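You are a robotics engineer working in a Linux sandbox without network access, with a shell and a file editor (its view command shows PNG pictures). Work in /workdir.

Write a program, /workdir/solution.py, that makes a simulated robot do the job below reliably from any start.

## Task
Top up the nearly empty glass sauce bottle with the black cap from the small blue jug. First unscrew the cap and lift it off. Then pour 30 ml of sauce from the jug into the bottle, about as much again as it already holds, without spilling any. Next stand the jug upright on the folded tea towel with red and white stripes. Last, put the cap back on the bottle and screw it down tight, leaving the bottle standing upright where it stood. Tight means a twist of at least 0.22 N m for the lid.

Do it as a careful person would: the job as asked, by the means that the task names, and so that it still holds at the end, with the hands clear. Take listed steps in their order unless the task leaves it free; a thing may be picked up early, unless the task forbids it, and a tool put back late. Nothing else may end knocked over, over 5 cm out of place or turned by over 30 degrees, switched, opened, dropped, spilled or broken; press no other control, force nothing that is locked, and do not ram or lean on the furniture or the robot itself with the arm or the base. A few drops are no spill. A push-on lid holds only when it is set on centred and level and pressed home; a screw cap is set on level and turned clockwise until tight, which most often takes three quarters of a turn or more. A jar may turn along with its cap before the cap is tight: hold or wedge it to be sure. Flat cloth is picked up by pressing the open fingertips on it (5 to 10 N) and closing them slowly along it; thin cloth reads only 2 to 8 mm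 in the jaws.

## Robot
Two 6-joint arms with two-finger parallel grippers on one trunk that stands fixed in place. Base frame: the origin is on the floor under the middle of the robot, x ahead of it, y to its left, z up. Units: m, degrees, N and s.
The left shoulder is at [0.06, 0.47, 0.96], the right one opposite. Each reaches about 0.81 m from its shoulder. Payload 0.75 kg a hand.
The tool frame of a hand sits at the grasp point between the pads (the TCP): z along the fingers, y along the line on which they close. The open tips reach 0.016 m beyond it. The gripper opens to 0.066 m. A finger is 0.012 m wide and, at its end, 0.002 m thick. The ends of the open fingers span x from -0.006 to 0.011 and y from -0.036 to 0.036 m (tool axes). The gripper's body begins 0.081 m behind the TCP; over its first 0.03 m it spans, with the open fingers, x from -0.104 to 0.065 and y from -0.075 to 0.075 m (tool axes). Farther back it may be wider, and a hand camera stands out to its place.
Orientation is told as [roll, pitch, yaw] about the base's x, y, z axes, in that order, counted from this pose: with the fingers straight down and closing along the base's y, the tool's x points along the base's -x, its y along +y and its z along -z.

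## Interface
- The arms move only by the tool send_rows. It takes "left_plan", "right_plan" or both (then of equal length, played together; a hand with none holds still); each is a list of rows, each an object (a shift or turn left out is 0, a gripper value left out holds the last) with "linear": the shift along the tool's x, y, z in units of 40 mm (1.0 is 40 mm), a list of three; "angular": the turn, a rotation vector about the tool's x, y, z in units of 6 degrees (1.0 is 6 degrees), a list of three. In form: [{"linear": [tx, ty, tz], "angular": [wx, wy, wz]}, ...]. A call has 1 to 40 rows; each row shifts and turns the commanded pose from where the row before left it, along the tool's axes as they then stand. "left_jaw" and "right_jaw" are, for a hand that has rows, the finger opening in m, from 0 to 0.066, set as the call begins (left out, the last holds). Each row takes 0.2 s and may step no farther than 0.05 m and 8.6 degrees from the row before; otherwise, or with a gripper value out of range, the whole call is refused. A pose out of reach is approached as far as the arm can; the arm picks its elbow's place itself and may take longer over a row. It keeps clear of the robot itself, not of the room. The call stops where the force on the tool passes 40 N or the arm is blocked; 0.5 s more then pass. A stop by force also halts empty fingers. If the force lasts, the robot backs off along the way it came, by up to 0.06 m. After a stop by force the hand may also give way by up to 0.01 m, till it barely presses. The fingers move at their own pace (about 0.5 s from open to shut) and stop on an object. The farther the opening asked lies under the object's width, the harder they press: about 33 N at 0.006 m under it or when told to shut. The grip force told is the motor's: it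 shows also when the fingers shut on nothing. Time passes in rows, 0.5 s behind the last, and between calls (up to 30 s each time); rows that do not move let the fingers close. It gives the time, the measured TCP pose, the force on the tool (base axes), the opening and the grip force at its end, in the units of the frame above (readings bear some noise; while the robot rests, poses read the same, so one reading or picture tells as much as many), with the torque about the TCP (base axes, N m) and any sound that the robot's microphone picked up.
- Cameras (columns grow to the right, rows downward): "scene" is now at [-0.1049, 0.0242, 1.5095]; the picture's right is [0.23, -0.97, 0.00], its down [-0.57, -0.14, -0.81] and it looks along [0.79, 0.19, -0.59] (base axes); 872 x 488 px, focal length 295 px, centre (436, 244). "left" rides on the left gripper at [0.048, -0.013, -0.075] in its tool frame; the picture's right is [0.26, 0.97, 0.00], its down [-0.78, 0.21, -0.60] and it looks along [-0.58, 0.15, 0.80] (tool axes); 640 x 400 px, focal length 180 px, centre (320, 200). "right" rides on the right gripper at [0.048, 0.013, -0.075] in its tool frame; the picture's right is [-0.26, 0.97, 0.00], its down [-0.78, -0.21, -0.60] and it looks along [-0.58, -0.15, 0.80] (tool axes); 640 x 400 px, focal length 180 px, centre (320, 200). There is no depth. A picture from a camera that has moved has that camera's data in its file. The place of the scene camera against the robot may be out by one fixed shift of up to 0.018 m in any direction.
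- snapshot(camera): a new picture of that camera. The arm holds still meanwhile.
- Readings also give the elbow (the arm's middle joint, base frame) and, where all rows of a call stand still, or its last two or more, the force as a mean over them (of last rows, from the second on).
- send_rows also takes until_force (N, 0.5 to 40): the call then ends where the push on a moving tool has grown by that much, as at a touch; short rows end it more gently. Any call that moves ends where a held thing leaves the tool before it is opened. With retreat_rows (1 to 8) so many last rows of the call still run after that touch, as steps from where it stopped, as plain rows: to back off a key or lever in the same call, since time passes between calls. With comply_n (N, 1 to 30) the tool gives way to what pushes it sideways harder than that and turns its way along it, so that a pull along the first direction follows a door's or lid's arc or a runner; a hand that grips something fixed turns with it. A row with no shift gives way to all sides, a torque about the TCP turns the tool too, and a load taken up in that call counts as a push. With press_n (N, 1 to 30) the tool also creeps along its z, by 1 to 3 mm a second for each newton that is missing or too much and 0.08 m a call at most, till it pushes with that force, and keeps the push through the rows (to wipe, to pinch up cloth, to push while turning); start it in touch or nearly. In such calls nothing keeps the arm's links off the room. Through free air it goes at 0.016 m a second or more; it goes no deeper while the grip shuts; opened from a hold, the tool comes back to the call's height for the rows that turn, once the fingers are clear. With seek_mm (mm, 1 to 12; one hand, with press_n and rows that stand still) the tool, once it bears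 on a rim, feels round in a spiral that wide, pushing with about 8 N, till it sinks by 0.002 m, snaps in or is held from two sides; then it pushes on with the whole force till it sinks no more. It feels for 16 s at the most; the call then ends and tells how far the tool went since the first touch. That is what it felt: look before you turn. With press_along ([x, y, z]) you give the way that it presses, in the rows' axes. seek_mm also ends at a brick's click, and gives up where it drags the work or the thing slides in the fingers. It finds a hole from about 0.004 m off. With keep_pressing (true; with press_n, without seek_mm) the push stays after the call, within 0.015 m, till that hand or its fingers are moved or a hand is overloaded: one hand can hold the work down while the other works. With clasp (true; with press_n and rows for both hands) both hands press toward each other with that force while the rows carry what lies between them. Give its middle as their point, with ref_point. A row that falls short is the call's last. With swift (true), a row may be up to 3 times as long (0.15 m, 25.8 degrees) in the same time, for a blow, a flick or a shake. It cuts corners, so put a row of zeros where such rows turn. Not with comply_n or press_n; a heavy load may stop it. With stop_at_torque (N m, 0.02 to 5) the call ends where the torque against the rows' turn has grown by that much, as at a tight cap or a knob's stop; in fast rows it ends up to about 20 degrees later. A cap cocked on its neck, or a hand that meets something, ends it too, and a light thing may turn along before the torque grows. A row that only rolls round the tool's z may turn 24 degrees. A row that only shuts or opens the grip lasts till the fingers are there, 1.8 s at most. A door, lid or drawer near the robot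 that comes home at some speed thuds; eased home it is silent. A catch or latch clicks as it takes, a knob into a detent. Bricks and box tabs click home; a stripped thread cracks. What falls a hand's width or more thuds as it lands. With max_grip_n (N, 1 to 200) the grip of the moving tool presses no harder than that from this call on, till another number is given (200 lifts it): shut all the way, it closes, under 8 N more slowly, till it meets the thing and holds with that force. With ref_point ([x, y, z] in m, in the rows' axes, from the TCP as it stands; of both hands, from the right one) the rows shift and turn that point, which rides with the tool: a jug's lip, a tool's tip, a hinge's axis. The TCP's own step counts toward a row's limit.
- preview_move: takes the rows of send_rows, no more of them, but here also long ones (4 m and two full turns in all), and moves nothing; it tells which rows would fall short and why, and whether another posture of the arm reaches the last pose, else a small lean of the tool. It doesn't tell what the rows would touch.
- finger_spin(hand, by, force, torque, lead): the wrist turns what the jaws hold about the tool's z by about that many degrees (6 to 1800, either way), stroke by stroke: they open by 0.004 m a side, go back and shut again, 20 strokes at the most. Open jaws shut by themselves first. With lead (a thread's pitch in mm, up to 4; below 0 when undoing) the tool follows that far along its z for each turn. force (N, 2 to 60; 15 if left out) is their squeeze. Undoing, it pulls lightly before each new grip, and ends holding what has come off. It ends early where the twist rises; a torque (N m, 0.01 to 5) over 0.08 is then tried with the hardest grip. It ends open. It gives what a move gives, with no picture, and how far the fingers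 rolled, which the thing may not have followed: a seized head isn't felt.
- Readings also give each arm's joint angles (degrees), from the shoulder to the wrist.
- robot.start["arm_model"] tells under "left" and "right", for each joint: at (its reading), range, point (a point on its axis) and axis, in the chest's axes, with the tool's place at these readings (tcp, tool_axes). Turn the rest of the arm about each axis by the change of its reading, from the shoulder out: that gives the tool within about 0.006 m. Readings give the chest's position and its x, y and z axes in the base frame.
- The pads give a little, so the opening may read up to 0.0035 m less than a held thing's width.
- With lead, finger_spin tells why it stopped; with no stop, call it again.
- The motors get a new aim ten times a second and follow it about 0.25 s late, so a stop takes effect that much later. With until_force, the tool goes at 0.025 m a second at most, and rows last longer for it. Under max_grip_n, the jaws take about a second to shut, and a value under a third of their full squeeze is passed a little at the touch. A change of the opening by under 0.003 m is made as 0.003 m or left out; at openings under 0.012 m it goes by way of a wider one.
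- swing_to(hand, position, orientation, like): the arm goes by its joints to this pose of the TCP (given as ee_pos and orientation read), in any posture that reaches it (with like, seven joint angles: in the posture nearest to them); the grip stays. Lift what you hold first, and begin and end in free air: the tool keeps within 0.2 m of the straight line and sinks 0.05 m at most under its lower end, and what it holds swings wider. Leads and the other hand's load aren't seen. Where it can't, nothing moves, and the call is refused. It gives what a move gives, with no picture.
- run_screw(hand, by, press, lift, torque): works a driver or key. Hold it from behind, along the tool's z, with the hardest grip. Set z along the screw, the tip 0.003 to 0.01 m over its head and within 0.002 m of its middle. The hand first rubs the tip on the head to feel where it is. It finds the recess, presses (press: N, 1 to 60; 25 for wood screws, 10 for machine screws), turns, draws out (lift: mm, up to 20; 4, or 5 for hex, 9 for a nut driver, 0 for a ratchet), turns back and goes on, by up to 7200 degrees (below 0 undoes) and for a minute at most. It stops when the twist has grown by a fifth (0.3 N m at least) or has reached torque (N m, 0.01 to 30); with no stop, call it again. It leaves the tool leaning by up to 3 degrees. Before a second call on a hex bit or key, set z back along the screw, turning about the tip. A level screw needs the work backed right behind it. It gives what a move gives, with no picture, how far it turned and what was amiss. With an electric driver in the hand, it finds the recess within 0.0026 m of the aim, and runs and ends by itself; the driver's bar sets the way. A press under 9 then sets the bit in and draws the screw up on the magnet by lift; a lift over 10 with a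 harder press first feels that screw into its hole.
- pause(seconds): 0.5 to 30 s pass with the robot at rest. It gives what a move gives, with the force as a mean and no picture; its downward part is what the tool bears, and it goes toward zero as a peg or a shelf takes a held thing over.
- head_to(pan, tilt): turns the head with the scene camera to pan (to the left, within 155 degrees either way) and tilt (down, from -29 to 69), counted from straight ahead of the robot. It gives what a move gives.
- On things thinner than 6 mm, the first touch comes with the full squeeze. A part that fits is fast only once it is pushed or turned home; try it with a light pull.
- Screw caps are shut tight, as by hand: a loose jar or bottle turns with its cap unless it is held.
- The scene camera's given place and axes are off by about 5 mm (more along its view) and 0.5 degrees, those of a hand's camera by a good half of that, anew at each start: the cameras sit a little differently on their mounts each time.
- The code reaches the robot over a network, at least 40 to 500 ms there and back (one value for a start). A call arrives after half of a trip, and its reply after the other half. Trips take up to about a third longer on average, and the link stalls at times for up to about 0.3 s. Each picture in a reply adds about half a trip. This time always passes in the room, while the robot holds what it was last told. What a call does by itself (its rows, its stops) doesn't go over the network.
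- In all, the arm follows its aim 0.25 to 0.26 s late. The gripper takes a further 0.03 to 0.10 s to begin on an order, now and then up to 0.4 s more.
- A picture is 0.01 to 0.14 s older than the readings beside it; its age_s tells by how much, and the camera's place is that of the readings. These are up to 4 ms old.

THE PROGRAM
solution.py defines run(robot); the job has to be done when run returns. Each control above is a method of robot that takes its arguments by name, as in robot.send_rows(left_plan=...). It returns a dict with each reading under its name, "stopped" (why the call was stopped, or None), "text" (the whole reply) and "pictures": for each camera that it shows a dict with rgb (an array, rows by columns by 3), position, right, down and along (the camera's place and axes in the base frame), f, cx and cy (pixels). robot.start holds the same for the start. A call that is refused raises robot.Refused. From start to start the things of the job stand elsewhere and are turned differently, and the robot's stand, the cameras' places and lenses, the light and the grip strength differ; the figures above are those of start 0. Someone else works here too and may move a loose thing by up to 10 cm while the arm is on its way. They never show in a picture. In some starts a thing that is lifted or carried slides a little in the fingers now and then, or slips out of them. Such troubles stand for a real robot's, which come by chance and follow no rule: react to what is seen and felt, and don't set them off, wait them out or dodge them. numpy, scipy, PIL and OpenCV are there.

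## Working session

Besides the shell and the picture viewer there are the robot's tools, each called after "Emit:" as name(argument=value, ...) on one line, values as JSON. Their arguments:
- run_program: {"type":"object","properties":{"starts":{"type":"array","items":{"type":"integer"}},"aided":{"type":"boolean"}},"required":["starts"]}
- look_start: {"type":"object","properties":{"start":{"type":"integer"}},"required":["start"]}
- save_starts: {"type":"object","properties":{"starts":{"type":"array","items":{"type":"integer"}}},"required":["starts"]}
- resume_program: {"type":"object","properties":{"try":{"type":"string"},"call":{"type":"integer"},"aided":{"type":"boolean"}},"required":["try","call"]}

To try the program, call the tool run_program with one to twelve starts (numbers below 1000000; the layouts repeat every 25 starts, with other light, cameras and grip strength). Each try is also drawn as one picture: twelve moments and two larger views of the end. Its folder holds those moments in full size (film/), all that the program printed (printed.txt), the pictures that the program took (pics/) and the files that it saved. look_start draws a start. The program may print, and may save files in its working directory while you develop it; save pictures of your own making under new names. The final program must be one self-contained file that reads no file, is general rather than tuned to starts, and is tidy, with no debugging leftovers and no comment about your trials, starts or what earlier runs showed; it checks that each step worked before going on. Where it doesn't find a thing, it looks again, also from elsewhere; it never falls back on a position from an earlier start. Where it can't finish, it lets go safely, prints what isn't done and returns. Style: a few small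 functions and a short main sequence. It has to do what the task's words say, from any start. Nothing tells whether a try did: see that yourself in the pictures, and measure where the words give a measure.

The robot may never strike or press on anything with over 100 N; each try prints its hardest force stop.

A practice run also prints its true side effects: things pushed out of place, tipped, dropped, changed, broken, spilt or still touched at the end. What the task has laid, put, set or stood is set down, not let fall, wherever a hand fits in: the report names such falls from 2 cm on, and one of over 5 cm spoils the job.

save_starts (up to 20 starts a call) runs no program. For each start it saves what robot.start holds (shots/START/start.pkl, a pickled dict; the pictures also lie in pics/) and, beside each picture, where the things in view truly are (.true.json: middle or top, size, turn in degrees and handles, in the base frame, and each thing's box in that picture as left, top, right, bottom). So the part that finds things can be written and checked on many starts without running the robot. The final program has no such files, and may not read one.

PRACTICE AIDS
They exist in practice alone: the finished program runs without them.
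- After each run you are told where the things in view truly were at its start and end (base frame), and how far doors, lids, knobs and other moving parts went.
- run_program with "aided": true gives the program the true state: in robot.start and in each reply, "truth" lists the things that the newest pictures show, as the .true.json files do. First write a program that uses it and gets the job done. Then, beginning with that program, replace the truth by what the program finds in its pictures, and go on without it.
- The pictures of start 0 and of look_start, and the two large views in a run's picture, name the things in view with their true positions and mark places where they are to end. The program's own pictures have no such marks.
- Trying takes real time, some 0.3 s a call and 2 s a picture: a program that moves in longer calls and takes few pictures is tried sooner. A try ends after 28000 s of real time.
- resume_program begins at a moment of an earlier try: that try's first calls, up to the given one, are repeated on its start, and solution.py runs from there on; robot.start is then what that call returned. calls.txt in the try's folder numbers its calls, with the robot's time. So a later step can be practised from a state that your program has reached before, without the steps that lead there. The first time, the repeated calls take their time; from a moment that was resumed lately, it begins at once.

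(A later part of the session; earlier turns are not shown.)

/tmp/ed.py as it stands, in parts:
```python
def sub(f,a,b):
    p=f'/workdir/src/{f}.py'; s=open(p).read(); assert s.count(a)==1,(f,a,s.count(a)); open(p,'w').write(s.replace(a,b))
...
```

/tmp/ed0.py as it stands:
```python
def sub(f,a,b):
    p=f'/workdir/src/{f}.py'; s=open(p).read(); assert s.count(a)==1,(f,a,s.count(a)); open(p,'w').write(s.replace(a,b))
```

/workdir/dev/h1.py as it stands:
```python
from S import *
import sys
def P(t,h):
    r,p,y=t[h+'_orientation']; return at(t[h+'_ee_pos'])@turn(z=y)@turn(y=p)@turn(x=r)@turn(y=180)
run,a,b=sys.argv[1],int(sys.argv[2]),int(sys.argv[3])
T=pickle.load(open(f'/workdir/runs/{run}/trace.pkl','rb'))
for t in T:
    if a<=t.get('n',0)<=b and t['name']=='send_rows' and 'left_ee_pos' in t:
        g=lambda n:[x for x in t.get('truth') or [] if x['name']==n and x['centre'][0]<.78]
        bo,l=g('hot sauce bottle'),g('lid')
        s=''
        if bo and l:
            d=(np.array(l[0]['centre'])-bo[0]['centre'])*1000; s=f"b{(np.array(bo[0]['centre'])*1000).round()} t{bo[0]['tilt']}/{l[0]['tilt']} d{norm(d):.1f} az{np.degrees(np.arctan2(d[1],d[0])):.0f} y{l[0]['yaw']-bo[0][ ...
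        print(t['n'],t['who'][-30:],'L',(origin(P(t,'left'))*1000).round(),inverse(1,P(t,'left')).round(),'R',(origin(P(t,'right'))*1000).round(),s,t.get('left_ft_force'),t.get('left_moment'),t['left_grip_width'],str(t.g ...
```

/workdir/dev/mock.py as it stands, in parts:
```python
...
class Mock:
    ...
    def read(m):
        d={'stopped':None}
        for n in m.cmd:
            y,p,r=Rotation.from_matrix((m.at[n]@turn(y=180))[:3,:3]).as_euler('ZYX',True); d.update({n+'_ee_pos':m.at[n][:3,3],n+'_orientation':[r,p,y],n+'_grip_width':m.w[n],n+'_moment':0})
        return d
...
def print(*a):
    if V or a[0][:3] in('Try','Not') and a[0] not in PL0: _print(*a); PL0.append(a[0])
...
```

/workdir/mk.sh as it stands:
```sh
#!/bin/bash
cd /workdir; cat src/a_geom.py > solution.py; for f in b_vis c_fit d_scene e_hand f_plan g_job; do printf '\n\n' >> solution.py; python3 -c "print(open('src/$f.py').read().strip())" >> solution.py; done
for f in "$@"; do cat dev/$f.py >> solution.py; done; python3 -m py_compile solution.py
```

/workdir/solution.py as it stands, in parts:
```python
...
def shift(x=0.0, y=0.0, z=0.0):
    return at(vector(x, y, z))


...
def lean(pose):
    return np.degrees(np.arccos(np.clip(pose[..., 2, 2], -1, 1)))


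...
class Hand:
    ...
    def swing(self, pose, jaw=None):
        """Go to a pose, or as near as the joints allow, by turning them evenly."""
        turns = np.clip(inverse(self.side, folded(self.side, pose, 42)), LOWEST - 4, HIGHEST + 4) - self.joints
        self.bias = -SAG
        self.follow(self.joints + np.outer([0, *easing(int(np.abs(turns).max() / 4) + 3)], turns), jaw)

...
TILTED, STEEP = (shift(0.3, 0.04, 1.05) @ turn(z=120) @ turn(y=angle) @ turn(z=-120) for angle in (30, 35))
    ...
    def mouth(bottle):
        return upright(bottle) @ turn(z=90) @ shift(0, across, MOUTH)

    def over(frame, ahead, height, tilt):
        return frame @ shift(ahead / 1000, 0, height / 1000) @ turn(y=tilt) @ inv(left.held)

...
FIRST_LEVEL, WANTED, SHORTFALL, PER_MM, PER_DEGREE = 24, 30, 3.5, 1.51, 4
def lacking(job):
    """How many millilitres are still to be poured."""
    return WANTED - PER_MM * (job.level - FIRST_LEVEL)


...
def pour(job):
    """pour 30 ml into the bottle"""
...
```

```bash
cd /workdir/dev; export OMP_NUM_THREADS=1 OPENBLAS_NUM_THREADS=1; python3 h1.py 036_start304 134 143 | cut -c1-260;  python3 h1.py 036_start301 124 137 | cut -c1-260; python3 h1.py 036_start321 88 97 | cut -c1-260
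```

```text
134 test/grip_cap/move/follow/send L [ 257.  130. 1198.] [  56.   -9.   79.    8.   80. -163.] R [ 287.   76. 1114.] b[ 286.   78. 1117.] t32/32 d81.3 az115 y19 [-1.3, 10.2, 0.4] [-0.74, -0.31, -0.16] 0.0466 None
135 aptest/grip_cap/grip/grip/send L [ 255.  129. 1197.] [  56.   -9.   79.    8.   80. -163.] R [ 284.   77. 1113.] b[ 284.   78. 1117.] t30/30 d81.0 az118 y19 [-1.1, 6.3, 2.5] [0.64, 0.12, 0.06] 0.0283 None
137 captest/roll/send L [ 250.  125. 1198.] [ 57.  -9.  79.   8.  80. 160.] R [ 282.   79. 1110.] b[ 280.   78. 1114.] t27/34 d83.3 az131 y-27 [-3.5, 5.4, -1.6] [-0.05, -0.16, -0.04] 0.0283 None
138 /withdraw/withdraw/follow/send L [ 245.  127. 1206.] [ 57.  -9.  77.   9.  82. 160.] R [ 280.   80. 1110.] b[ 278.   79. 1114.] t26/34 d91.7 az133 y-28 [-1.9, 5.3, -7.8] [-0.19, -0.05, 0.07] 0.0283 None
139 draw/withdraw/move/follow/send L [ 236.  145. 1245.] [ 56.  -9.  69.  10.  90. 161.] R [ 279.   80. 1111.] b[ 277.   79. 1114.] t26/33 d135.1 az127 y-28 [5.3, -6.1, 12.2] [0.31, 0.23, -0.06] 0.0283 None
140 captest/roll/send L [ 235.  146. 1246.] [ 56.  -9.  69.  10.  90. -40.] R [ 279.   80. 1111.] b[ 277.   79. 1115.] t26/29 d134.2 az121 y133 [-2.5, 1.2, -3.7] [-0.17, -0.22, 0.12] 0.0283 None
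143 eat_cap/offer/move/follow/send L [ 240.  150. 1245.] [ 55.  -9.  69.  10.  91. -40.] R [ 286.   78. 1113.] b[ 285.   79. 1117.] t35/29 d134.4 az121 y139 [2.7, -3.9, 8.3] [0.22, -0.01, 0.03] 0.0283 stopped in row 7 (right hand): the force on the tool passed
124 test/grip_cap/move/follow/send L [ 244.  113. 1186.] [  66.   -4.   74.   -6.   85. -155.] R [ 291.   72. 1105.] b[ 287.   79. 1106.] t27/27 d82.6 az133 y92 [-3.9, 6.5, -3.5] [-0.55, -0.3, -0.29] 0.0479 None
125 aptest/grip_cap/grip/grip/send L [ 244.  113. 1186.] [  66.   -4.   74.   -6.   85. -155.] R [ 291.   73. 1104.] b[ 286.   78. 1106.] t25/25 d82.4 az140 y95 [1.7, -4.9, 11.7] [0.34, 0.22, -0.06] 0.0281 None
127 captest/roll/send L [ 245.  114. 1187.] [ 66.  -4.  74.  -6.  85. 159.] R [ 286.   75. 1102.] b[ 281.   80. 1103.] t23/27 d83.8 az151 y46 [-1.7, 0.8, 7.3] [0.49, 0.08, 0.04] 0.0277 None
128 /withdraw/withdraw/follow/send L [ 241.  117. 1195.] [ 66.  -4.  72.  -7.  88. 160.] R [ 283.   76. 1102.] b[ 279.   81. 1103.] t23/27 d92.4 az148 y46 [-2.6, 6.8, -5.2] [-0.18, -0.06, 0.02] 0.0277 None
129 draw/withdraw/move/follow/send L [ 229.  128. 1234.] [ 67.  -3.  62.  -7.  97. 161.] R [ 283.   76. 1103.] b[ 278.   81. 1104.] t23/26 d132.2 az144 y47 [5.4, -11.6, 14.9] [0.23, 0.26, -0.03] 0.0277 None
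130 captest/roll/send L [ 231.  129. 1232.] [ 67.  -3.  63.  -7.  97. -40.] R [ 283.   77. 1103.] b[ 278.   81. 1104.] t23/24 d131.6 az123 y207 [4.7, -9.4, 9.8] [-0.08, 0.03, -0.03] 0.0277 None
133 test/seat_cap/move/follow/send L [ 243.  162. 1215.] [ 48. -28. 104.  27.  54. -51.] R [ 282.   77. 1104.] b[ 277.   82. 1105.] t23/55 d120.1 az110 y207 [4.2, -2.3, 8.6] [0.37, 0.07, -0.09] 0.0277 None
134 test/seat_cap/move/follow/send L [ 238.  162. 1217.] [ 48. -28. 104.  27.  55. -51.] R [ 282.   77. 1104.] b[ 277.   82. 1105.] t23/55 d122.9 az113 y205 [-4.6, 3.6, -8.9] [-0.13, -0.19, 0.11] 0.0277 None
135 test/seat_cap/move/follow/send L [ 242.  160. 1218.] [ 48. -28. 103.  27.  55. -51.] R [ 282.   77. 1104.] b[ 277.   82. 1105.] t23/55 d121.3 az111 y206 [2.3, 2.3, -1.6] [0.12, 0.17, -0.19] 0.0277 None
136 test/seat_cap/move/follow/send L [ 238.  163. 1223.] [ 48. -29. 103.  27.  55. -51.] R [ 282.   77. 1104.] b[ 277.   82. 1105.] t23/56 d128.7 az113 y205 [-1.3, 0.2, -1.8] [-0.18, -0.09, 0.08] 0.0277 None
88 test/grip_cap/move/follow/send L [ 238.  128. 1199.] [  64.   -6.   73.   -2.   89. -156.] R [ 284.   77. 1114.] b[ 280.   82. 1119.] t31/31 d81.5 az132 y-13 [0.2, 12.5, 9.2] [-0.47, 0.04, -0.22] 0.0462 None
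89 test/grip_cap/move/follow/send L [ 238.  128. 1199.] [  64.   -6.   73.   -2.   89. -156.] R [ 284.   77. 1114.] b[ 280.   82. 1119.] t31/31 d81.5 az132 y-13 [0.3, 18.1, 2.3] [-1.11, -0.12, -0.25] 0.0459 None
90 aptest/grip_cap/grip/grip/send L [ 235.  123. 1196.] [  64.   -5.   73.   -2.   89. -156.] R [ 282.   77. 1113.] b[ 278.   81. 1118.] t30/30 d82.0 az135 y-12 [-2.8, 12.5, 0.4] [0.26, -0.19, 0.16] 0.0282 None
92 captest/roll/send L [ 227.  116. 1193.] [ 65.  -5.  73.  -1.  89. 160.] R [ 282.   78. 1112.] b[ 278.   75. 1112.] t36/22 d88.1 az151 y-65 [-6.7, 10.8, -4.8] [-0.29, -0.28, 0.01] 0.0286 None
93 /withdraw/withdraw/follow/send L [ 218.  114. 1202.] [ 66.  -4.  70.  -0.  91. 160.] R [ 277.   80. 1113.] b[ 273.   77. 1113.] t34/22 d95.6 az158 y-65 [0.9, -0.3, 4.8] [0.3, 0.19, 0.01] 0.0286 None
94 thdraw/relax/relax/follow/send L [ 216.  112. 1203.] [ 66.  -4.  70.   0.  91. 160.] R [ 275.   81. 1113.] b[ 272.   77. 1113.] t34/22 d95.7 az160 y-65 [0.3, 7.4, 0.0] [0.45, -0.07, 0.06] 0.0286 None
95 withdraw/let_go/grip/grip/send L [ 212.  108. 1200.] [ 67.  -4.  70.   0.  90. 161.] R [ 276.   81. 1113.] b[ 273.   77. 1113.] t34/49 d84.3 az162 y-71 [-3.0, 7.6, -6.5] [-0.06, -0.12, 0.0] 0.0483 None
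96 thdraw/let_go/move/follow/send L [ 197.  122. 1257.] [ 68.   0.  53.   1. 105. 161.] R [ 276.   81. 1113.] b[ 273.   77. 1113.] t34/49 d83.7 az162 y-69 [-3.0, 8.7, -17.8] [-0.31, -0.09, -0.07] 0.0483 None
97 thdraw/let_go/move/follow/send L [ 201.  133. 1266.] [ 67.  -2.  53.   0. 105. 161.] R [ 276.   81. 1113.] b[ 273.   77. 1113.] t34/49 d83.7 az162 y-69 [3.9, -7.8, 11.9] [0.16, 0.16, -0.01] 0.0483 None
```

```bash
cd /workdir; export OMP_NUM_THREADS=1 OPENBLAS_NUM_THREADS=1; cat /tmp/ed0.py - > /tmp/ed.py <<'E'
sub('g_job','''    if lean(right.load) < 15:
        left.swing(over(mouth(STEEP), 8, 80, 22))
''','''    left.swing(over(mouth(STEEP), 8, 80, 22))
''')
sub('g_job','shift(0.04, 0, -0.095), 0.048)','shift(0.04, 0, -0.095), 0.045)')
sub('g_job','if lacking(job) < SHORTFALL:','if lacking(job) <= SHORTFALL:')
E
python3 /tmp/ed.py; python3 dev/mock.py "[7,16,21]"; ./mk.sh; python3 - <<'E'
import ast,re,collections
s=open('/workdir/solution.py').read(); t=ast.parse(s)
used=collections.Counter(n.id for n in ast.walk(t) if isinstance(n,ast.Name) and isinstance(n.ctx,ast.Load))+collections.Counter(n.attr for n in ast.walk(t) if isinstance(n,ast.Attribute) and isinstance(n.ctx,ast.Load))
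defs=set()
for n in ast.walk(t):
    if isinstance(n,(ast.FunctionDef,ast.ClassDef)): defs.add(n.name)
    if isinstance(n,ast.Name) and isinstance(n.ctx,ast.Store): defs.add(n.id)
    if isinstance(n,ast.Attribute) and isinstance(n.ctx,ast.Store): defs.add(n.attr)
    if isinstance(n,ast.alias): defs.add(n.asname or n.name)
print('unused',[d for d in defs if not used[d]])
import builtins
args={a.arg for n in ast.walk(t) if isinstance(n,ast.arguments) for a in n.args+n.kwonlyargs+[x for x in (n.vararg,n.kwarg) if x]}|{n.name for n in ast.walk(t) if isinstance(n,ast.ExceptHandler)}
print('undefined',{n.id for n in ast.walk(t) if isinstance(n,ast.Name) and n.id not in defs|args and not hasattr(builtins,n.id)})
print(len(s.splitlines()),max(map(len,s.splitlines())),re.findall(r'truth|open\(|pickle|debug|start \d',s))
E
grep -n "#" solution.py | cut -c1-140; head -30 solution.py
```

```text
== 7 calls 199 clock 650 21s off 8 yaw 35 movejug=0.27 jug[0.34 0.14]h0.165 takehan=0.52 standbot=0.31 pourpou=0.39[105,105,1,38] takehan=0.49 standtow=0.54
   
== 16 calls 200 clock 663 24s off 2 yaw 0 takebot=0.41 movejug=0.19 jug[0.36 0.1 ]h0.165 standbot=0.28 pourpou=0.64[105,75,1,38] pourpou=0.66[105,75,1,38] standtow=0.59
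    stand_bottle:bottle-towel=1(set_down/lower/land71) screw_on:bottle-towel=2(fetch_by_body/lift_off/climb142)
== 21 calls 197 clock 640 19s off 6 yaw 20 takebot=0.37 movejug=0.24 jug[0.42 0.16]h0.165 takehan=0.35 takehan=0.36 standbot=0.37 pourpou=0.39[120,105,0,5] pourpou=0.40[120,105,0,5]
    lift_bottle:bottle-jug=16(fetch_by_neck/hoist/climb7) pour:R-towel=10(fetch_jug/grasp/take/move81) pour:rfing-towel=12(fetch_jug/grasp/take/move81) pour:jug-towel=17(fetch_jug/lift_off/climb83)
unused ['_', '__init__']
undefined set()
1736 134 []
24:# ---------------------------------------------------------------- geometry (arrays give stacks of poses)
119:# ---------------------------------------------------------------- arm kinematics
191:# ---------------------------------------------------------------- shapes, in millimetres
248:# ---------------------------------------------------------------- pictures
318:# ---------------------------------------------------------------- fitting shapes to pictures
534:# ---------------------------------------------------------------- the counter
628:# ---------------------------------------------------------------- hands
820:# ---------------------------------------------------------------- grips and plans
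1139:# ---------------------------------------------------------------- finding, taking and setting down
1300:# ---------------------------------------------------------------- the cap
1419:# ---------------------------------------------------------------- the sauce
1548:# ---------------------------------------------------------------- the steps of the job
"""Top up the sauce bottle from the blue jug.

The arms' readings are centimetres off, so every grasp and the pour are steered by fitting models
of the things to pictures from the hands. Poses are 4 x 4 matrices, in metres and degrees.
"""
from collections import namedtuple
from contextlib import suppress
from functools import cached_property
from itertools import cycle, islice, product
from types import SimpleNamespace

import cv2
import numpy as np
from numpy.linalg import inv, norm
from scipy.ndimage import distance_transform_edt, gaussian_filter1d
from scipy.spatial.distance import cdist
from scipy.spatial.transform import Rotation


class Trouble(Exception):
    """A step could not be done."""


# ---------------------------------------------------------------- geometry (arrays give stacks of poses)

def vector(*parts):
    return np.stack(np.broadcast_arrays(*parts), -1)


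def split(vectors):
```

```bash
cd /workdir; export OMP_NUM_THREADS=1 OPENBLAS_NUM_THREADS=1; cat /tmp/ed0.py - > /tmp/ed.py <<'E'
sub('g_job','''    print('Done.' if lacking(job) <= SHORTFALL else f'Not done: {pour.__doc__}; about {lacking(job):.0f} ml are lacking')
''','''    print('Done.' if lacking(job) <= SHORTFALL else f'Not done: {pour.__doc__}.',
          f'About {WANTED - lacking(job):.0f} ml were poured, and the cap was turned by {job.turned:.0f} degrees.')
''')
E
python3 /tmp/ed.py; python3 dev/mock.py "[10]" -v | tail -4; ./mk.sh; cp solution.py sol_037.py; tail -12 solution.py
```

```text
plan take the open bottle [np.int64(0)] 1.470989213151867
Done. About 30 ml were poured, and the cap was turned by 302 degrees.
== 10 calls 201 clock 653 26s off 8 yaw 70 takebot=0.09 movejug=0.07 jug[0.34 0.02]h0.165 standbot=0.41 pourpou=0.47[105,90,1,38]
    visliftBlift_off=0.18

def run(robot):
    readings = dict(robot.start)
    job = SimpleNamespace(robot=robot, left=Hand(robot, 'left', readings), right=Hand(robot, 'right', readings),
                          drift=np.eye(4), places={}, first=None, level=FIRST_LEVEL, brim=None, steepest=72,
                          capped=True, turned=0, offsets=cycle((0, 0.0015, -0.0015, 0.003, -0.003)))
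    for count, step in enumerate(STEPS):
        if not attempt(step, job):
            give_up(job)
            return print('Not done:', '; '.join(step.__doc__ for step in STEPS[count:]))
    print('Done.' if lacking(job) <= SHORTFALL else f'Not done: {pour.__doc__}.',
          f'About {WANTED - lacking(job):.0f} ml were poured, and the cap was turned by {job.turned:.0f} degrees.')
```

Emit:
run_program(starts=[400,405,407,408,410,413,414,416,418,421,422,423], aided=false)

```text
start 400: the program ran to its end; ended at 786 s after 292 calls; force stops 0; side effects: none; picture: runs/037_start400/film.png
truly, at the start (base frame, m): hot sauce bottle middle [0.542, 0.097, 0.999], turned 124.0 degrees; cream jug middle [0.482, 0.187, 0.965], turned -180.0 degrees; folded tea towel middle [0.366, -0.09, 0.923], turned 151.0 degrees; lid middle [0.542, 0.097, 1.078], turned 124.0 degrees; empty seltzer can middle [0.368, 0.485, 0.976], turned -90.0 degrees; empty seltzer can middle [0.368, 0.4, 0.976], turned -90.0 degrees; empty seltzer can middle [0.368, 0.57, 0.976], turned -90.0 degrees; date stamp middle [0.378, 0.247, 0.954], turned -90.0 degrees; can crusher ram middle [0.628, 0.45, 1.134], slid to -0.0 (shut 0.0, open 0.126); label card middle [0.538, 0.277, 0.916], turned 0.0 degrees; can crusher lever middle [0.675, 0.406, 1.301], turned to -0.0 degrees (shut 0.0, open 115.0)
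truly, at the end (base frame, m): hot sauce bottle middle [0.537, 0.093, 0.999], turned 128.0 degrees; cream jug middle [0.347, -0.011, 0.98], turned 139.0 degrees; folded tea towel middle [0.366, -0.09, 0.923], turned 151.0 degrees; lid middle [0.537, 0.093, 1.079], turned -31.0 degrees; empty seltzer can middle [0.368, 0.485, 0.976], turned -90.0 degrees; empty seltzer can middle [0.368, 0.4, 0.976], turned -90.0 degrees; empty seltzer can middle [0.368, 0.57, 0.976], turned -90.0 degrees; date stamp middle [0.378, 0.247, 0.954], turned -90.0 degrees; can crusher ram middle [0.628, 0.45, 1.134], slid to -0.0 (shut 0.0, open 0.126); label card middle [0.538, 0.277, 0.916], turned 0.0 degrees; can crusher lever middle [0.675, 0.406, 1.301], turned to -0.0 degrees (shut 0.0, open 115.0)
truly, parts that move: can crusher ram slides from 0 (shut) to 126 (open) mm: -0 at the start, -0 to -0 on the way, -0 at the end; can crusher lever turns from 0 (shut) to 115 (open) degrees: -0 at the start, -0 to -0 on the way, -0 at the end; returns cupboard drawer slides from 0 (shut) to 420 (open) mm: 0 at the start, 0 to 0 on the way, 0 at the end
Done. About 30 ml were poured, and the cap was turned by 276 degrees.

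start 405: the program ran to its end; ended at 802 s after 313 calls; force stops 0; side effects: none; picture: runs/037_start405/film.png
truly, at the start (base frame, m): hot sauce bottle middle [0.604, 0.152, 0.999], turned 116.0 degrees; cream jug middle [0.534, 0.272, 0.965], turned 164.0 degrees; folded tea towel middle [0.444, -0.07, 0.923], turned -155.0 degrees; lid middle [0.604, 0.152, 1.078], turned 116.0 degrees; empty seltzer can middle [0.368, 0.55, 0.976], turned -90.0 degrees; empty seltzer can middle [0.368, 0.635, 0.976], turned -90.0 degrees; date stamp middle [0.411, 0.34, 0.954], turned -90.0 degrees; empty seltzer can middle [0.368, 0.72, 0.976], turned -90.0 degrees; can crusher ram middle [0.628, 0.6, 1.134], slid to -0.0 (shut 0.0, open 0.126); label card middle [0.571, 0.37, 0.916], turned 0.0 degrees; can crusher lever middle [0.675, 0.556, 1.301], turned to -0.0 degrees (shut 0.0, open 115.0)
truly, at the end (base frame, m): hot sauce bottle middle [0.603, 0.143, 0.999], turned 98.0 degrees; cream jug middle [0.424, -0.011, 0.98], turned 72.0 degrees; folded tea towel middle [0.444, -0.07, 0.923], turned -155.0 degrees; lid middle [0.603, 0.143, 1.078], turned -28.0 degrees; empty seltzer can middle [0.368, 0.55, 0.976], turned -90.0 degrees; empty seltzer can middle [0.368, 0.635, 0.976], turned -90.0 degrees; date stamp middle [0.411, 0.34, 0.954], turned -90.0 degrees; empty seltzer can middle [0.368, 0.72, 0.976], turned -90.0 degrees; can crusher ram middle [0.628, 0.6, 1.134], slid to -0.0 (shut 0.0, open 0.126); label card middle [0.571, 0.37, 0.916], turned 0.0 degrees; can crusher lever middle [0.675, 0.556, 1.301], turned to -0.0 degrees (shut 0.0, open 115.0)
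truly, parts that move: can crusher ram slides from 0 (shut) to 126 (open) mm: -0 at the start, -0 to -0 on the way, -0 at the end; can crusher lever turns from 0 (shut) to 115 (open) degrees: -0 at the start, -0 to -0 on the way, -0 at the end; returns cupboard drawer slides from 0 (shut) to 420 (open) mm: 0 at the start, 0 to 0 on the way, 0 at the end
Done. About 31 ml were poured, and the cap was turned by 283 degrees.

start 407: the program ran to its end; ended at 836 s after 329 calls; force stops 0; side effects: none; picture: runs/037_start407/film.png
truly, at the start (base frame, m): hot sauce bottle middle [0.509, 0.033, 0.999], turned 35.0 degrees; cream jug middle [0.511, 0.155, 0.965], turned -178.0 degrees; folded tea towel middle [0.465, -0.129, 0.923], turned -87.0 degrees; lid middle [0.509, 0.033, 1.078], turned 35.0 degrees; empty seltzer can middle [0.368, 0.5, 0.976], turned -90.0 degrees; empty seltzer can middle [0.368, 0.585, 0.976], turned -90.0 degrees; empty seltzer can middle [0.368, 0.67, 0.976], turned -90.0 degrees; date stamp middle [0.378, 0.232, 0.954], turned -90.0 degrees; can crusher ram middle [0.628, 0.55, 1.134], slid to -0.0 (shut 0.0, open 0.126); label card middle [0.538, 0.262, 0.916], turned 0.0 degrees; can crusher lever middle [0.675, 0.506, 1.301], turned to -0.0 degrees (shut 0.0, open 115.0)
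truly, at the end (base frame, m): hot sauce bottle middle [0.506, 0.026, 0.999], turned 48.0 degrees; cream jug middle [0.472, -0.137, 0.98], turned -157.0 degrees; folded tea towel middle [0.465, -0.129, 0.923], turned -87.0 degrees; lid middle [0.506, 0.026, 1.078], turned -128.0 degrees; empty seltzer can middle [0.368, 0.5, 0.976], turned -90.0 degrees; empty seltzer can middle [0.368, 0.585, 0.976], turned -90.0 degrees; empty seltzer can middle [0.368, 0.67, 0.976], turned -90.0 degrees; date stamp middle [0.378, 0.232, 0.954], turned -90.0 degrees; can crusher ram middle [0.628, 0.55, 1.134], slid to -0.0 (shut 0.0, open 0.126); label card middle [0.538, 0.262, 0.916], turned 0.0 degrees; can crusher lever middle [0.675, 0.506, 1.301], turned to -0.0 degrees (shut 0.0, open 115.0)
truly, parts that move: can crusher ram slides from 0 (shut) to 126 (open) mm: -0 at the start, -0 to -0 on the way, -0 at the end; can crusher lever turns from 0 (shut) to 115 (open) degrees: -0 at the start, -0 to -0 on the way, -0 at the end; returns cupboard drawer slides from 0 (shut) to 420 (open) mm: 0 at the start, 0 to 0 on the way, 0 at the end
Trying to put the cap back on and screw it tight: what the right hand lifted slid in its fingers.
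Done. About 29 ml were poured, and the cap was turned by 306 degrees.

start 408: the program ran to its end; ended at 756 s after 298 calls; force stops 0; side effects: none; picture: runs/037_start408/film.png
truly, at the start (base frame, m): hot sauce bottle middle [0.44, 0.062, 0.999], turned -133.0 degrees; cream jug middle [0.554, 0.107, 0.965], turned -171.0 degrees; folded tea towel middle [0.514, -0.104, 0.923], turned -3.0 degrees; lid middle [0.44, 0.062, 1.078], turned -133.0 degrees; empty seltzer can middle [0.368, 0.45, 0.976], turned -90.0 degrees; empty seltzer can middle [0.368, 0.535, 0.976], turned -90.0 degrees; empty seltzer can middle [0.368, 0.62, 0.976], turned -90.0 degrees; can crusher ram middle [0.628, 0.5, 1.134], slid to -0.0 (shut 0.0, open 0.126); date stamp middle [0.378, 0.183, 0.954], turned -90.0 degrees; can crusher lever middle [0.675, 0.456, 1.301], turned to -0.0 degrees (shut 0.0, open 115.0); label card middle [0.538, 0.213, 0.916], turned 0.0 degrees
truly, at the end (base frame, m): hot sauce bottle middle [0.429, 0.056, 0.999], turned 171.0 degrees; cream jug middle [0.514, -0.135, 0.98], turned -160.0 degrees; folded tea towel middle [0.514, -0.104, 0.922], turned -3.0 degrees; lid middle [0.429, 0.056, 1.078], turned 14.0 degrees; empty seltzer can middle [0.368, 0.45, 0.976], turned -90.0 degrees; empty seltzer can middle [0.368, 0.535, 0.976], turned -90.0 degrees; can crusher ram middle [0.628, 0.5, 1.134], slid to -0.0 (shut 0.0, open 0.126); date stamp middle [0.378, 0.183, 0.954], turned -90.0 degrees; can crusher lever middle [0.675, 0.456, 1.301], turned to -0.0 degrees (shut 0.0, open 115.0); label card middle [0.538, 0.213, 0.916], turned 0.0 degrees
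truly, parts that move: can crusher ram slides from 0 (shut) to 126 (open) mm: -0 at the start, -0 to -0 on the way, -0 at the end; can crusher lever turns from 0 (shut) to 115 (open) degrees: -0 at the start, -0 to -0 on the way, -0 at the end; returns cupboard drawer slides from 0 (shut) to 420 (open) mm: 0 at the start, 0 to 0 on the way, 0 at the end
Done. About 28 ml were poured, and the cap was turned by 285 degrees.

start 410: the program ran to its end; ended at 944 s after 349 calls; force stops 0; side effects: none; picture: runs/037_start410/film.png
truly, at the start (base frame, m): hot sauce bottle middle [0.462, 0.099, 0.999], turned 10.0 degrees; cream jug middle [0.618, 0.07, 0.965], turned 106.0 degrees; folded tea towel middle [0.487, -0.292, 0.923], turned 123.0 degrees; lid middle [0.462, 0.099, 1.078], turned 10.0 degrees; empty seltzer can middle [0.368, 0.42, 0.976], turned -90.0 degrees; empty seltzer can middle [0.368, 0.335, 0.976], turned -90.0 degrees; empty seltzer can middle [0.368, 0.25, 0.976], turned -90.0 degrees; dirty plate middle [0.458, 0.68, 0.927], turned 180.0 degrees; can crusher ram middle [0.628, 0.3, 1.134], slid to -0.0 (shut 0.0, open 0.126); date stamp middle [0.378, 0.151, 0.954], turned -90.0 degrees; label card middle [0.538, 0.181, 0.916], turned 0.0 degrees; empty carton middle [0.7, -0.33, 1.032], turned -90.0 degrees
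truly, at the end (base frame, m): hot sauce bottle middle [0.463, 0.098, 0.999], turned 74.0 degrees; cream jug middle [0.552, -0.306, 0.98], turned -151.0 degrees; folded tea towel middle [0.487, -0.292, 0.923], turned 123.0 degrees; lid middle [0.463, 0.098, 1.079], turned -143.0 degrees; empty seltzer can middle [0.368, 0.42, 0.976], turned -90.0 degrees; empty seltzer can middle [0.368, 0.335, 0.976], turned -90.0 degrees; empty seltzer can middle [0.368, 0.25, 0.976], turned -90.0 degrees; dirty plate middle [0.458, 0.68, 0.927], turned 180.0 degrees; can crusher ram middle [0.628, 0.3, 1.134], slid to -0.0 (shut 0.0, open 0.126); date stamp middle [0.378, 0.151, 0.954], turned -90.0 degrees
truly, parts that move: can crusher ram slides from 0 (shut) to 126 (open) mm: -0 at the start, -0 to -0 on the way, -0 at the end; can crusher lever turns from 0 (shut) to 115 (open) degrees: -0 at the start, -0 to -0 on the way, -0 at the end; returns cupboard drawer slides from 0 (shut) to 420 (open) mm: 0 at the start, 0 to 0 on the way, 0 at the end
Trying to put the cap back on and screw it tight: the right hand was stopped: stopped in row 11 (right hand): the held thing left the tool; the commanded pose is now the measured one.
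Trying to put the cap back on and screw it tight: the cap did not go onto the neck.
Done. About 31 ml were poured, and the cap was turned by 280 degrees.

start 413: the program ran to its end; ended at 783 s after 302 calls; force stops 0; side effects: none; picture: runs/037_start413/film.png
truly, at the start (base frame, m): hot sauce bottle middle [0.565, 0.098, 0.999], turned 76.0 degrees; cream jug middle [0.46, 0.242, 0.965], turned 176.0 degrees; folded tea towel middle [0.503, -0.097, 0.923], turned -44.0 degrees; lid middle [0.565, 0.098, 1.078], turned 76.0 degrees; empty seltzer can middle [0.418, 0.5, 0.976], turned -90.0 degrees; empty seltzer can middle [0.418, 0.585, 0.976], turned -90.0 degrees; date stamp middle [0.428, 0.377, 0.954], turned -90.0 degrees; empty seltzer can middle [0.418, 0.67, 0.976], turned -90.0 degrees; label card middle [0.588, 0.407, 0.916], turned 0.0 degrees; can crusher ram middle [0.678, 0.55, 1.134], slid to -0.0 (shut 0.0, open 0.126); can crusher lever middle [0.725, 0.506, 1.301], turned to -0.0 degrees (shut 0.0, open 115.0)
truly, at the end (base frame, m): hot sauce bottle middle [0.562, 0.101, 0.999], turned 65.0 degrees; cream jug middle [0.472, -0.137, 0.98], turned -144.0 degrees; folded tea towel middle [0.504, -0.096, 0.922], turned -44.0 degrees; lid middle [0.562, 0.101, 1.079], turned -147.0 degrees; empty seltzer can middle [0.418, 0.5, 0.976], turned -90.0 degrees; empty seltzer can middle [0.418, 0.585, 0.976], turned -90.0 degrees; date stamp middle [0.428, 0.377, 0.954], turned -90.0 degrees; empty seltzer can middle [0.418, 0.67, 0.976], turned -90.0 degrees; label card middle [0.588, 0.407, 0.916], turned 0.0 degrees; can crusher ram middle [0.678, 0.55, 1.134], slid to -0.0 (shut 0.0, open 0.126)
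truly, parts that move: can crusher ram slides from 0 (shut) to 126 (open) mm: -0 at the start, -0 to -0 on the way, -0 at the end; can crusher lever turns from 0 (shut) to 115 (open) degrees: -0 at the start, -0 to -0 on the way, -0 at the end; returns cupboard drawer slides from 0 (shut) to 420 (open) mm: 0 at the start, 0 to 0 on the way, 0 at the end
Done. About 27 ml were poured, and the cap was turned by 309 degrees.

start 414: the program ran to its end; ended at 886 s after 335 calls; force stops 0; side effects: none; picture: runs/037_start414/film.png
truly, at the start (base frame, m): hot sauce bottle middle [0.421, 0.061, 0.999], turned -27.0 degrees; cream jug middle [0.572, 0.136, 0.965], turned -166.0 degrees; folded tea towel middle [0.515, -0.14, 0.923], turned 0.0 degrees; lid middle [0.421, 0.061, 1.078], turned -27.0 degrees; empty seltzer can middle [0.368, 0.435, 0.976], turned -90.0 degrees; empty seltzer can middle [0.368, 0.52, 0.976], turned -90.0 degrees; empty seltzer can middle [0.368, 0.35, 0.976], turned -90.0 degrees; can crusher ram middle [0.628, 0.4, 1.134], slid to -0.0 (shut 0.0, open 0.126); date stamp middle [0.378, 0.213, 0.954], turned -90.0 degrees; label card middle [0.538, 0.243, 0.916], turned 0.0 degrees; can crusher lever middle [0.675, 0.356, 1.301], turned to -0.0 degrees (shut 0.0, open 115.0); dirty plate middle [0.458, 0.78, 0.927], turned 180.0 degrees
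truly, at the end (base frame, m): hot sauce bottle middle [0.42, 0.056, 0.999], turned 59.0 degrees; cream jug middle [0.512, -0.078, 0.98], turned 152.0 degrees; folded tea towel middle [0.515, -0.14, 0.923], turned -1.0 degrees; lid middle [0.42, 0.056, 1.078], turned -178.0 degrees; empty seltzer can middle [0.368, 0.435, 0.976], turned -90.0 degrees; empty seltzer can middle [0.368, 0.52, 0.976], turned -90.0 degrees; empty seltzer can middle [0.368, 0.35, 0.976], turned -90.0 degrees; can crusher ram middle [0.628, 0.4, 1.134], slid to -0.0 (shut 0.0, open 0.126); date stamp middle [0.378, 0.213, 0.954], turned -90.0 degrees; label card middle [0.538, 0.243, 0.916], turned 0.0 degrees; can crusher lever middle [0.675, 0.356, 1.301], turned to -0.0 degrees (shut 0.0, open 115.0)
truly, parts that move: can crusher ram slides from 0 (shut) to 126 (open) mm: -0 at the start, -0 to -0 on the way, -0 at the end; can crusher lever turns from 0 (shut) to 115 (open) degrees: -0 at the start, -0 to -0 on the way, -0 at the end; returns cupboard drawer slides from 0 (shut) to 420 (open) mm: 0 at the start, 0 to 0 on the way, 0 at the end
Trying to put the cap back on and screw it tight: what the right hand lifted slid in its fingers.
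Trying to put the cap back on and screw it tight: the right hand was stopped: stopped in row 12 (right hand): the held thing left the tool; the commanded pose is now the measured one.
Done. About 31 ml were poured, and the cap was turned by 280 degrees.

start 416: the program ran to its end; ended at 793 s after 269 calls; force stops 0; side effects: bottle was pushed out of place; picture: runs/037_start416/film.png
truly, at the start (base frame, m): hot sauce bottle middle [0.602, 0.052, 0.999], turned 175.0 degrees; cream jug middle [0.48, 0.193, 0.965], turned 105.0 degrees; folded tea towel middle [0.395, -0.091, 0.923], turned -84.0 degrees; lid middle [0.602, 0.052, 1.078], turned 175.0 degrees; empty seltzer can middle [0.368, 0.55, 0.976], turned -90.0 degrees; empty seltzer can middle [0.368, 0.635, 0.976], turned -90.0 degrees; date stamp middle [0.378, 0.3, 0.954], turned -90.0 degrees; empty seltzer can middle [0.368, 0.72, 0.976], turned -90.0 degrees; can crusher ram middle [0.628, 0.6, 1.134], slid to -0.0 (shut 0.0, open 0.126); label card middle [0.538, 0.33, 0.916], turned 0.0 degrees; can crusher lever middle [0.675, 0.556, 1.301], turned to -0.0 degrees (shut 0.0, open 115.0)
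truly, at the end (base frame, m): hot sauce bottle middle [0.345, 0.046, 0.999], turned 21.0 degrees; cream jug middle [0.423, -0.103, 0.98], turned -144.0 degrees; folded tea towel middle [0.395, -0.091, 0.923], turned -84.0 degrees; lid middle [0.408, 0.153, 0.923], turned -5.0 degrees; empty seltzer can middle [0.368, 0.55, 0.976], turned -90.0 degrees; empty seltzer can middle [0.368, 0.635, 0.976], turned -90.0 degrees; date stamp middle [0.378, 0.3, 0.954], turned -90.0 degrees; empty seltzer can middle [0.368, 0.72, 0.976], turned -90.0 degrees; can crusher ram middle [0.628, 0.6, 1.134], slid to -0.0 (shut 0.0, open 0.126); label card middle [0.538, 0.33, 0.916], turned 0.0 degrees; can crusher lever middle [0.675, 0.556, 1.301], turned to -0.0 degrees (shut 0.0, open 115.0)
truly, parts that move: can crusher ram slides from 0 (shut) to 126 (open) mm: -0 at the start, -0 to -0 on the way, -0 at the end; can crusher lever turns from 0 (shut) to 115 (open) degrees: -0 at the start, -0 to -0 on the way, -0 at the end; returns cupboard drawer slides from 0 (shut) to 420 (open) mm: 0 at the start, 0 to 0 on the way, 0 at the end
Trying to put the cap back on and screw it tight: the right hand does not see its thing where it should be.
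Trying to put the cap back on and screw it tight: the right hand does not see its thing where it should be.
Trying to put the cap back on and screw it tight: the right hand does not see its thing where it should be.
Trying to put the cap back on and screw it tight: the right hand does not see its thing where it should be.
Trying to put the cap back on and screw it tight: the right hand does not see its thing where it should be.
Not done: put the cap back on and screw it tight; stand the bottle where it stood

start 418: the program ran to its end; ended at 789 s after 319 calls; force stops 2, the hardest at 40 N; side effects: none; picture: runs/037_start418/film.png
truly, at the start (base frame, m): hot sauce bottle middle [0.532, -0.046, 0.999], turned -28.0 degrees; cream jug middle [0.571, 0.088, 0.965], turned 173.0 degrees; folded tea towel middle [0.463, -0.252, 0.923], turned 129.0 degrees; lid middle [0.532, -0.046, 1.078], turned -28.0 degrees; empty seltzer can middle [0.368, 0.435, 0.976], turned -90.0 degrees; empty seltzer can middle [0.368, 0.52, 0.976], turned -90.0 degrees; empty seltzer can middle [0.368, 0.35, 0.976], turned -90.0 degrees; can crusher ram middle [0.628, 0.4, 1.134], slid to -0.0 (shut 0.0, open 0.126); date stamp middle [0.415, 0.14, 0.954], turned -90.0 degrees; can crusher lever middle [0.675, 0.356, 1.301], turned to -0.0 degrees (shut 0.0, open 115.0); dirty plate middle [0.458, 0.78, 0.927], turned 180.0 degrees
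truly, at the end (base frame, m): hot sauce bottle middle [0.526, -0.045, 0.999], turned 37.0 degrees; cream jug middle [0.485, -0.21, 0.98], turned -140.0 degrees; folded tea towel middle [0.464, -0.251, 0.923], turned 129.0 degrees; lid middle [0.526, -0.045, 1.079], turned -174.0 degrees; empty seltzer can middle [0.368, 0.435, 0.976], turned -90.0 degrees; empty seltzer can middle [0.368, 0.52, 0.976], turned -90.0 degrees; empty seltzer can middle [0.368, 0.35, 0.976], turned -90.0 degrees; can crusher ram middle [0.628, 0.4, 1.134], slid to -0.0 (shut 0.0, open 0.126); date stamp middle [0.415, 0.14, 0.954], turned -90.0 degrees; can crusher lever middle [0.675, 0.356, 1.301], turned to -0.0 degrees (shut 0.0, open 115.0)
truly, parts that move: can crusher ram slides from 0 (shut) to 126 (open) mm: -0 at the start, -0 to -0 on the way, -0 at the end; can crusher lever turns from 0 (shut) to 115 (open) degrees: -0 at the start, -0 to -0 on the way, -0 at the end; returns cupboard drawer slides from 0 (shut) to 420 (open) mm: 0 at the start, 0 to 0 on the way, 0 at the end
Trying to stand the jug where the right hand can take its handle: the left hand was stopped: stopped in row 6 (left hand): the force on the tool passed its limit at 40 N (the readings are from after the stop); the commanded pose is now the measured one.
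Trying to stand the jug where the right hand can take its handle: the left hand was stopped: stopped in row 6 (left hand): the force on the tool passed its limit at 40 N (the readings are from after the stop); the commanded pose is now the measured one.
Done. About 28 ml were poured, and the cap was turned by 276 degrees.

start 421: the program ran to its end; ended at 419 s after 158 calls; force stops 5, the hardest at 40 N; side effects: bottle was pushed out of place; picture: runs/037_start421/film.png
truly, at the start (base frame, m): hot sauce bottle middle [0.659, 0.287, 0.999], turned 18.0 degrees; cream jug middle [0.533, 0.287, 0.965], turned 149.0 degrees; folded tea towel middle [0.426, 0.033, 0.923], turned -108.0 degrees; lid middle [0.659, 0.287, 1.078], turned 18.0 degrees; empty seltzer can middle [0.418, 0.5, 0.976], turned -90.0 degrees; empty seltzer can middle [0.418, 0.585, 0.976], turned -90.0 degrees; date stamp middle [0.428, 0.411, 0.954], turned -90.0 degrees; empty seltzer can middle [0.418, 0.67, 0.976], turned -90.0 degrees; label card middle [0.588, 0.441, 0.916], turned 0.0 degrees; can crusher ram middle [0.678, 0.55, 1.134], slid to -0.0 (shut 0.0, open 0.126); can crusher lever middle [0.725, 0.506, 1.301], turned to -0.0 degrees (shut 0.0, open 115.0)
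truly, at the end (base frame, m): hot sauce bottle middle [0.399, -0.134, 0.999], turned 9.0 degrees; cream jug middle [0.571, -0.137, 0.965], turned 168.0 degrees; folded tea towel middle [0.426, 0.013, 0.923], turned -101.0 degrees; lid middle [0.436, 0.152, 0.923], turned 73.0 degrees; empty seltzer can middle [0.418, 0.5, 0.976], turned -90.0 degrees; empty seltzer can middle [0.418, 0.585, 0.976], turned -90.0 degrees; date stamp middle [0.428, 0.411, 0.954], turned -90.0 degrees; empty seltzer can middle [0.418, 0.67, 0.976], turned -90.0 degrees; label card middle [0.588, 0.441, 0.916], turned 0.0 degrees; can crusher ram middle [0.678, 0.55, 1.134], slid to -0.0 (shut 0.0, open 0.126); can crusher lever middle [0.725, 0.506, 1.301], turned to -0.0 degrees (shut 0.0, open 115.0)
truly, parts that move: can crusher ram slides from 0 (shut) to 126 (open) mm: -0 at the start, -0 to -0 on the way, -0 at the end; can crusher lever turns from 0 (shut) to 115 (open) degrees: -0 at the start, -0 to -0 on the way, -0 at the end; returns cupboard drawer slides from 0 (shut) to 420 (open) mm: 0 at the start, 0 to 0 on the way, 0 at the end
Trying to pour 30 ml into the bottle: the right hand was stopped: stopped in row 6 (right hand): the force on the tool passed its limit at 40 N (the readings are from after the stop); the commanded pose is now the measured one.
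Trying to pour 30 ml into the bottle: the right hand was stopped: stopped in row 7 (right hand): the force on the tool passed its limit at 40 N (the readings are from after the stop); the commanded pose is now the measured one.
Trying to pour 30 ml into the bottle: the right hand was stopped: stopped in row 7 (right hand): the force on the tool passed its limit at 40 N (the readings are from after the stop); the commanded pose is now the measured one.
Trying to pour 30 ml into the bottle: the right hand was stopped: stopped in row 8 (right hand): the force on the tool passed its limit at 40 N (the readings are from after the stop); the commanded pose is now the measured one.
Trying to pour 30 ml into the bottle: the right hand was stopped: stopped in row 9 (right hand): the force on the tool passed its limit at 40 N (the readings are from after the stop); the commanded pose is now the measured one.
Not done: pour 30 ml into the bottle; stand the jug on the towel; put the cap back on and screw it tight; stand the bottle where it stood

start 422: the program ran to its end; ended at 830 s after 310 calls; force stops 0; side effects: none; picture: runs/037_start422/film.png
truly, at the start (base frame, m): hot sauce bottle middle [0.496, 0.06, 0.999], turned -7.0 degrees; cream jug middle [0.39, 0.189, 0.965], turned 1.0 degrees; folded tea towel middle [0.486, -0.118, 0.923], turned -17.0 degrees; lid middle [0.496, 0.06, 1.078], turned -7.0 degrees; empty seltzer can middle [0.368, 0.45, 0.976], turned -90.0 degrees; empty seltzer can middle [0.368, 0.535, 0.976], turned -90.0 degrees; empty seltzer can middle [0.368, 0.62, 0.976], turned -90.0 degrees; date stamp middle [0.279, 0.24, 0.954], turned -90.0 degrees; can crusher ram middle [0.628, 0.5, 1.134], slid to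 -0.0 (shut 0.0, open 0.126); label card middle [0.439, 0.27, 0.916], turned 0.0 degrees; can crusher lever middle [0.675, 0.456, 1.301], turned to -0.0 degrees (shut 0.0, open 115.0)
truly, at the end (base frame, m): hot sauce bottle middle [0.495, 0.059, 0.999], turned 22.0 degrees; cream jug middle [0.497, -0.144, 0.98], turned -6.0 degrees; folded tea towel middle [0.486, -0.118, 0.923], turned -17.0 degrees; lid middle [0.495, 0.059, 1.079], turned 138.0 degrees; empty seltzer can middle [0.368, 0.45, 0.976], turned -90.0 degrees; empty seltzer can middle [0.368, 0.535, 0.976], turned -90.0 degrees; empty seltzer can middle [0.368, 0.62, 0.976], turned -90.0 degrees; date stamp middle [0.279, 0.24, 0.954], turned -90.0 degrees; can crusher ram middle [0.628, 0.5, 1.134], slid to -0.0 (shut 0.0, open 0.126); label card middle [0.439, 0.27, 0.916], turned 0.0 degrees; can crusher lever middle [0.675, 0.456, 1.301], turned to -0.0 degrees (shut 0.0, open 115.0)
truly, parts that move: can crusher ram slides from 0 (shut) to 126 (open) mm: -0 at the start, -0 to -0 on the way, -0 at the end; can crusher lever turns from 0 (shut) to 115 (open) degrees: -0 at the start, -0 to -0 on the way, -0 at the end; returns cupboard drawer slides from 0 (shut) to 420 (open) mm: 0 at the start, 0 to 0 on the way, 0 at the end
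Done. About 31 ml were poured, and the cap was turned by 279 degrees.

start 423: the program ran to its end; ended at 770 s after 300 calls; force stops 0; side effects: none; picture: runs/037_start423/film.png
truly, at the start (base frame, m): hot sauce bottle middle [0.42, -0.002, 0.999], turned 60.0 degrees; cream jug middle [0.393, 0.13, 0.965], turned 180.0 degrees; folded tea towel middle [0.396, -0.195, 0.923], turned 77.0 degrees; lid middle [0.42, -0.002, 1.078], turned 60.0 degrees; empty seltzer can middle [0.368, 0.485, 0.976], turned -90.0 degrees; empty seltzer can middle [0.368, 0.4, 0.976], turned -90.0 degrees; empty seltzer can middle [0.368, 0.57, 0.976], turned -90.0 degrees; can crusher ram middle [0.628, 0.45, 1.134], slid to -0.0 (shut 0.0, open 0.126); date stamp middle [0.289, 0.19, 0.954], turned -90.0 degrees; label card middle [0.449, 0.22, 0.916], turned 0.0 degrees; can crusher lever middle [0.675, 0.406, 1.301], turned to -0.0 degrees (shut 0.0, open 115.0)
truly, at the end (base frame, m): hot sauce bottle middle [0.42, -0.007, 0.999], turned 58.0 degrees; cream jug middle [0.431, -0.213, 0.98], turned -173.0 degrees; folded tea towel middle [0.396, -0.195, 0.922], turned 77.0 degrees; lid middle [0.42, -0.007, 1.079], turned -121.0 degrees; empty seltzer can middle [0.368, 0.485, 0.976], turned -90.0 degrees; empty seltzer can middle [0.368, 0.4, 0.976], turned -90.0 degrees; empty seltzer can middle [0.368, 0.57, 0.976], turned -90.0 degrees; can crusher ram middle [0.628, 0.45, 1.134], slid to -0.0 (shut 0.0, open 0.126); date stamp middle [0.289, 0.19, 0.954], turned -90.0 degrees; label card middle [0.449, 0.22, 0.916], turned 0.0 degrees; can crusher lever middle [0.675, 0.406, 1.301], turned to -0.0 degrees (shut 0.0, open 115.0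)
truly, parts that move: can crusher ram slides from 0 (shut) to 126 (open) mm: -0 at the start, -0 to -0 on the way, -0 at the end; can crusher lever turns from 0 (shut) to 115 (open) degrees: -0 at the start, -0 to -0 on the way, -0 at the end; returns cupboard drawer slides from 0 (shut) to 420 (open) mm: 0 at the start, 0 to 0 on the way, 0 at the end
Done. About 29 ml were poured, and the cap was turned by 281 degrees.
```

```bash
cd /workdir; ls runs/037_start416 runs/037_start416/pics | tr '\n' ' '; echo; tail -75 runs/037_start416/calls.txt | cut -c1-200
```

```text
runs/037_start416: calls.txt film film.png pics printed.txt solution.py  runs/037_start416/pics: 000_left.json 000_left.png 000_right.json 000_right.png 000_scene.json 000_scene.png 001_scene.json 001_scene.png 005_left.json 005_left.png 010_left.json 010_left.png 019_left.json 019_left.png 029_right.json 029_right.png 031_right.json 031_right.png 040_right.json 040_right.png 043_scene.json 043_scene.png 047_left.json 047_left.png 051_left.json 051_left.png 054_left.json 054_left.png 063_left.json 063_left.png 087_scene.json 087_scene.png 093_right.json 093_right.png 094_left.json 094_left.png 096_left.json 096_left.png 099_left.json 099_left.png 102_left.json 102_left.png 107_left.json 107_left.png 116_right.json 116_right.png 117_scene.json 117_scene.png 136_scene.json 136_scene.png 137_scene.json 137_scene.png 140_right.json 140_right.png 144_right.json 144_right.png 146_right.json 146_right.png 151_right.json 151_right.png 158_scene.json 158_scene.png 161_left.json 161_left.png 167_left.json 167_left.png 169_left.json 169_left.png 174_left.json 174_left.png 176_left.json 176_left.png 179_left.json 179_left.png 181_left.json 181_left.png 183_left.json 183_left.png 185_left.json 185_left.png 187_left.json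 187_left.png 189_left.json 189_left.png 191_left.json 191_left.png 193_left.json 193_left.png 195_left.json 195_left.png 198_left.json 198_left.png 200_left.json 200_left.png 202_left.json 202_left.png 204_left.json 204_left.png 207_left.json 207_left.png 215_right.json 215_right.png 216_scene.json 216_scene.png 218_scene.json 218_scene.png 236_scene.json 236_scene.png 237_scene.json 237_scene.png 240_right.json 240_right.png 242_right.json 242_right.png 248_scene.json 248_scene.png 251_right.json 251_right.png 253_right.json 253_right.png 259_scene.json 259_scene.png 262_right.json 262_right.png 264_right.json 264_right.png 270_scene.json 270_scene.png 273_right.json 273_right.png 275_right.json 275_right.png 281_scene.json 281_scene.png 284_right.json 284_right.png 286_right.json 286_right.png 292_scene.json 292_scene.png 
195 530.1 s send_rows
196 530.8 s send_rows
197 532.4 s send_rows
198 533.9 s send_rows
199 536.7 s send_rows
200 539.6 s send_rows
201 548.0 s send_rows
202 548.0 s snapshot
203 549.3 s snapshot
204 561.9 s send_rows
205 564.0 s send_rows
206 564.0 s snapshot
207 571.1 s send_rows
208 571.2 s snapshot
209 577.5 s send_rows
210 580.2 s send_rows
211 583.0 s send_rows
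212 589.6 s send_rows
213 589.6 s snapshot
214 603.4 s send_rows
215 605.5 s send_rows
216 605.6 s snapshot
217 612.4 s send_rows
218 612.5 s snapshot
219 620.0 s send_rows
220 622.7 s send_rows
221 625.3 s send_rows
222 631.8 s send_rows
223 631.9 s snapshot
224 645.9 s send_rows
225 648.0 s send_rows
226 648.1 s snapshot
227 654.8 s send_rows
228 654.8 s snapshot
229 661.6 s send_rows
230 664.4 s send_rows
231 666.9 s send_rows
232 673.5 s send_rows
233 673.5 s snapshot
234 687.5 s send_rows
235 689.6 s send_rows
236 689.7 s snapshot
237 697.7 s send_rows
238 697.8 s snapshot
239 705.5 s send_rows
240 708.2 s send_rows
241 710.8 s send_rows
242 717.4 s send_rows
243 717.4 s snapshot
244 732.3 s send_rows
245 734.4 s send_rows
246 734.5 s snapshot
247 742.0 s send_rows
248 742.1 s snapshot
249 750.1 s send_rows
250 752.9 s send_rows
251 755.5 s send_rows
252 762.0 s send_rows
253 762.1 s snapshot
254 767.0 s send_rows
255 771.4 s send_rows
256 772.1 s send_rows
257 772.9 s send_rows
258 773.6 s send_rows
259 774.4 s send_rows
260 775.1 s send_rows
261 775.9 s send_rows
262 776.6 s send_rows
263 777.4 s send_rows
264 778.1 s send_rows
265 779.5 s send_rows
266 781.0 s send_rows
267 784.0 s send_rows
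268 786.9 s send_rows
269 793.3 s send_rows
```

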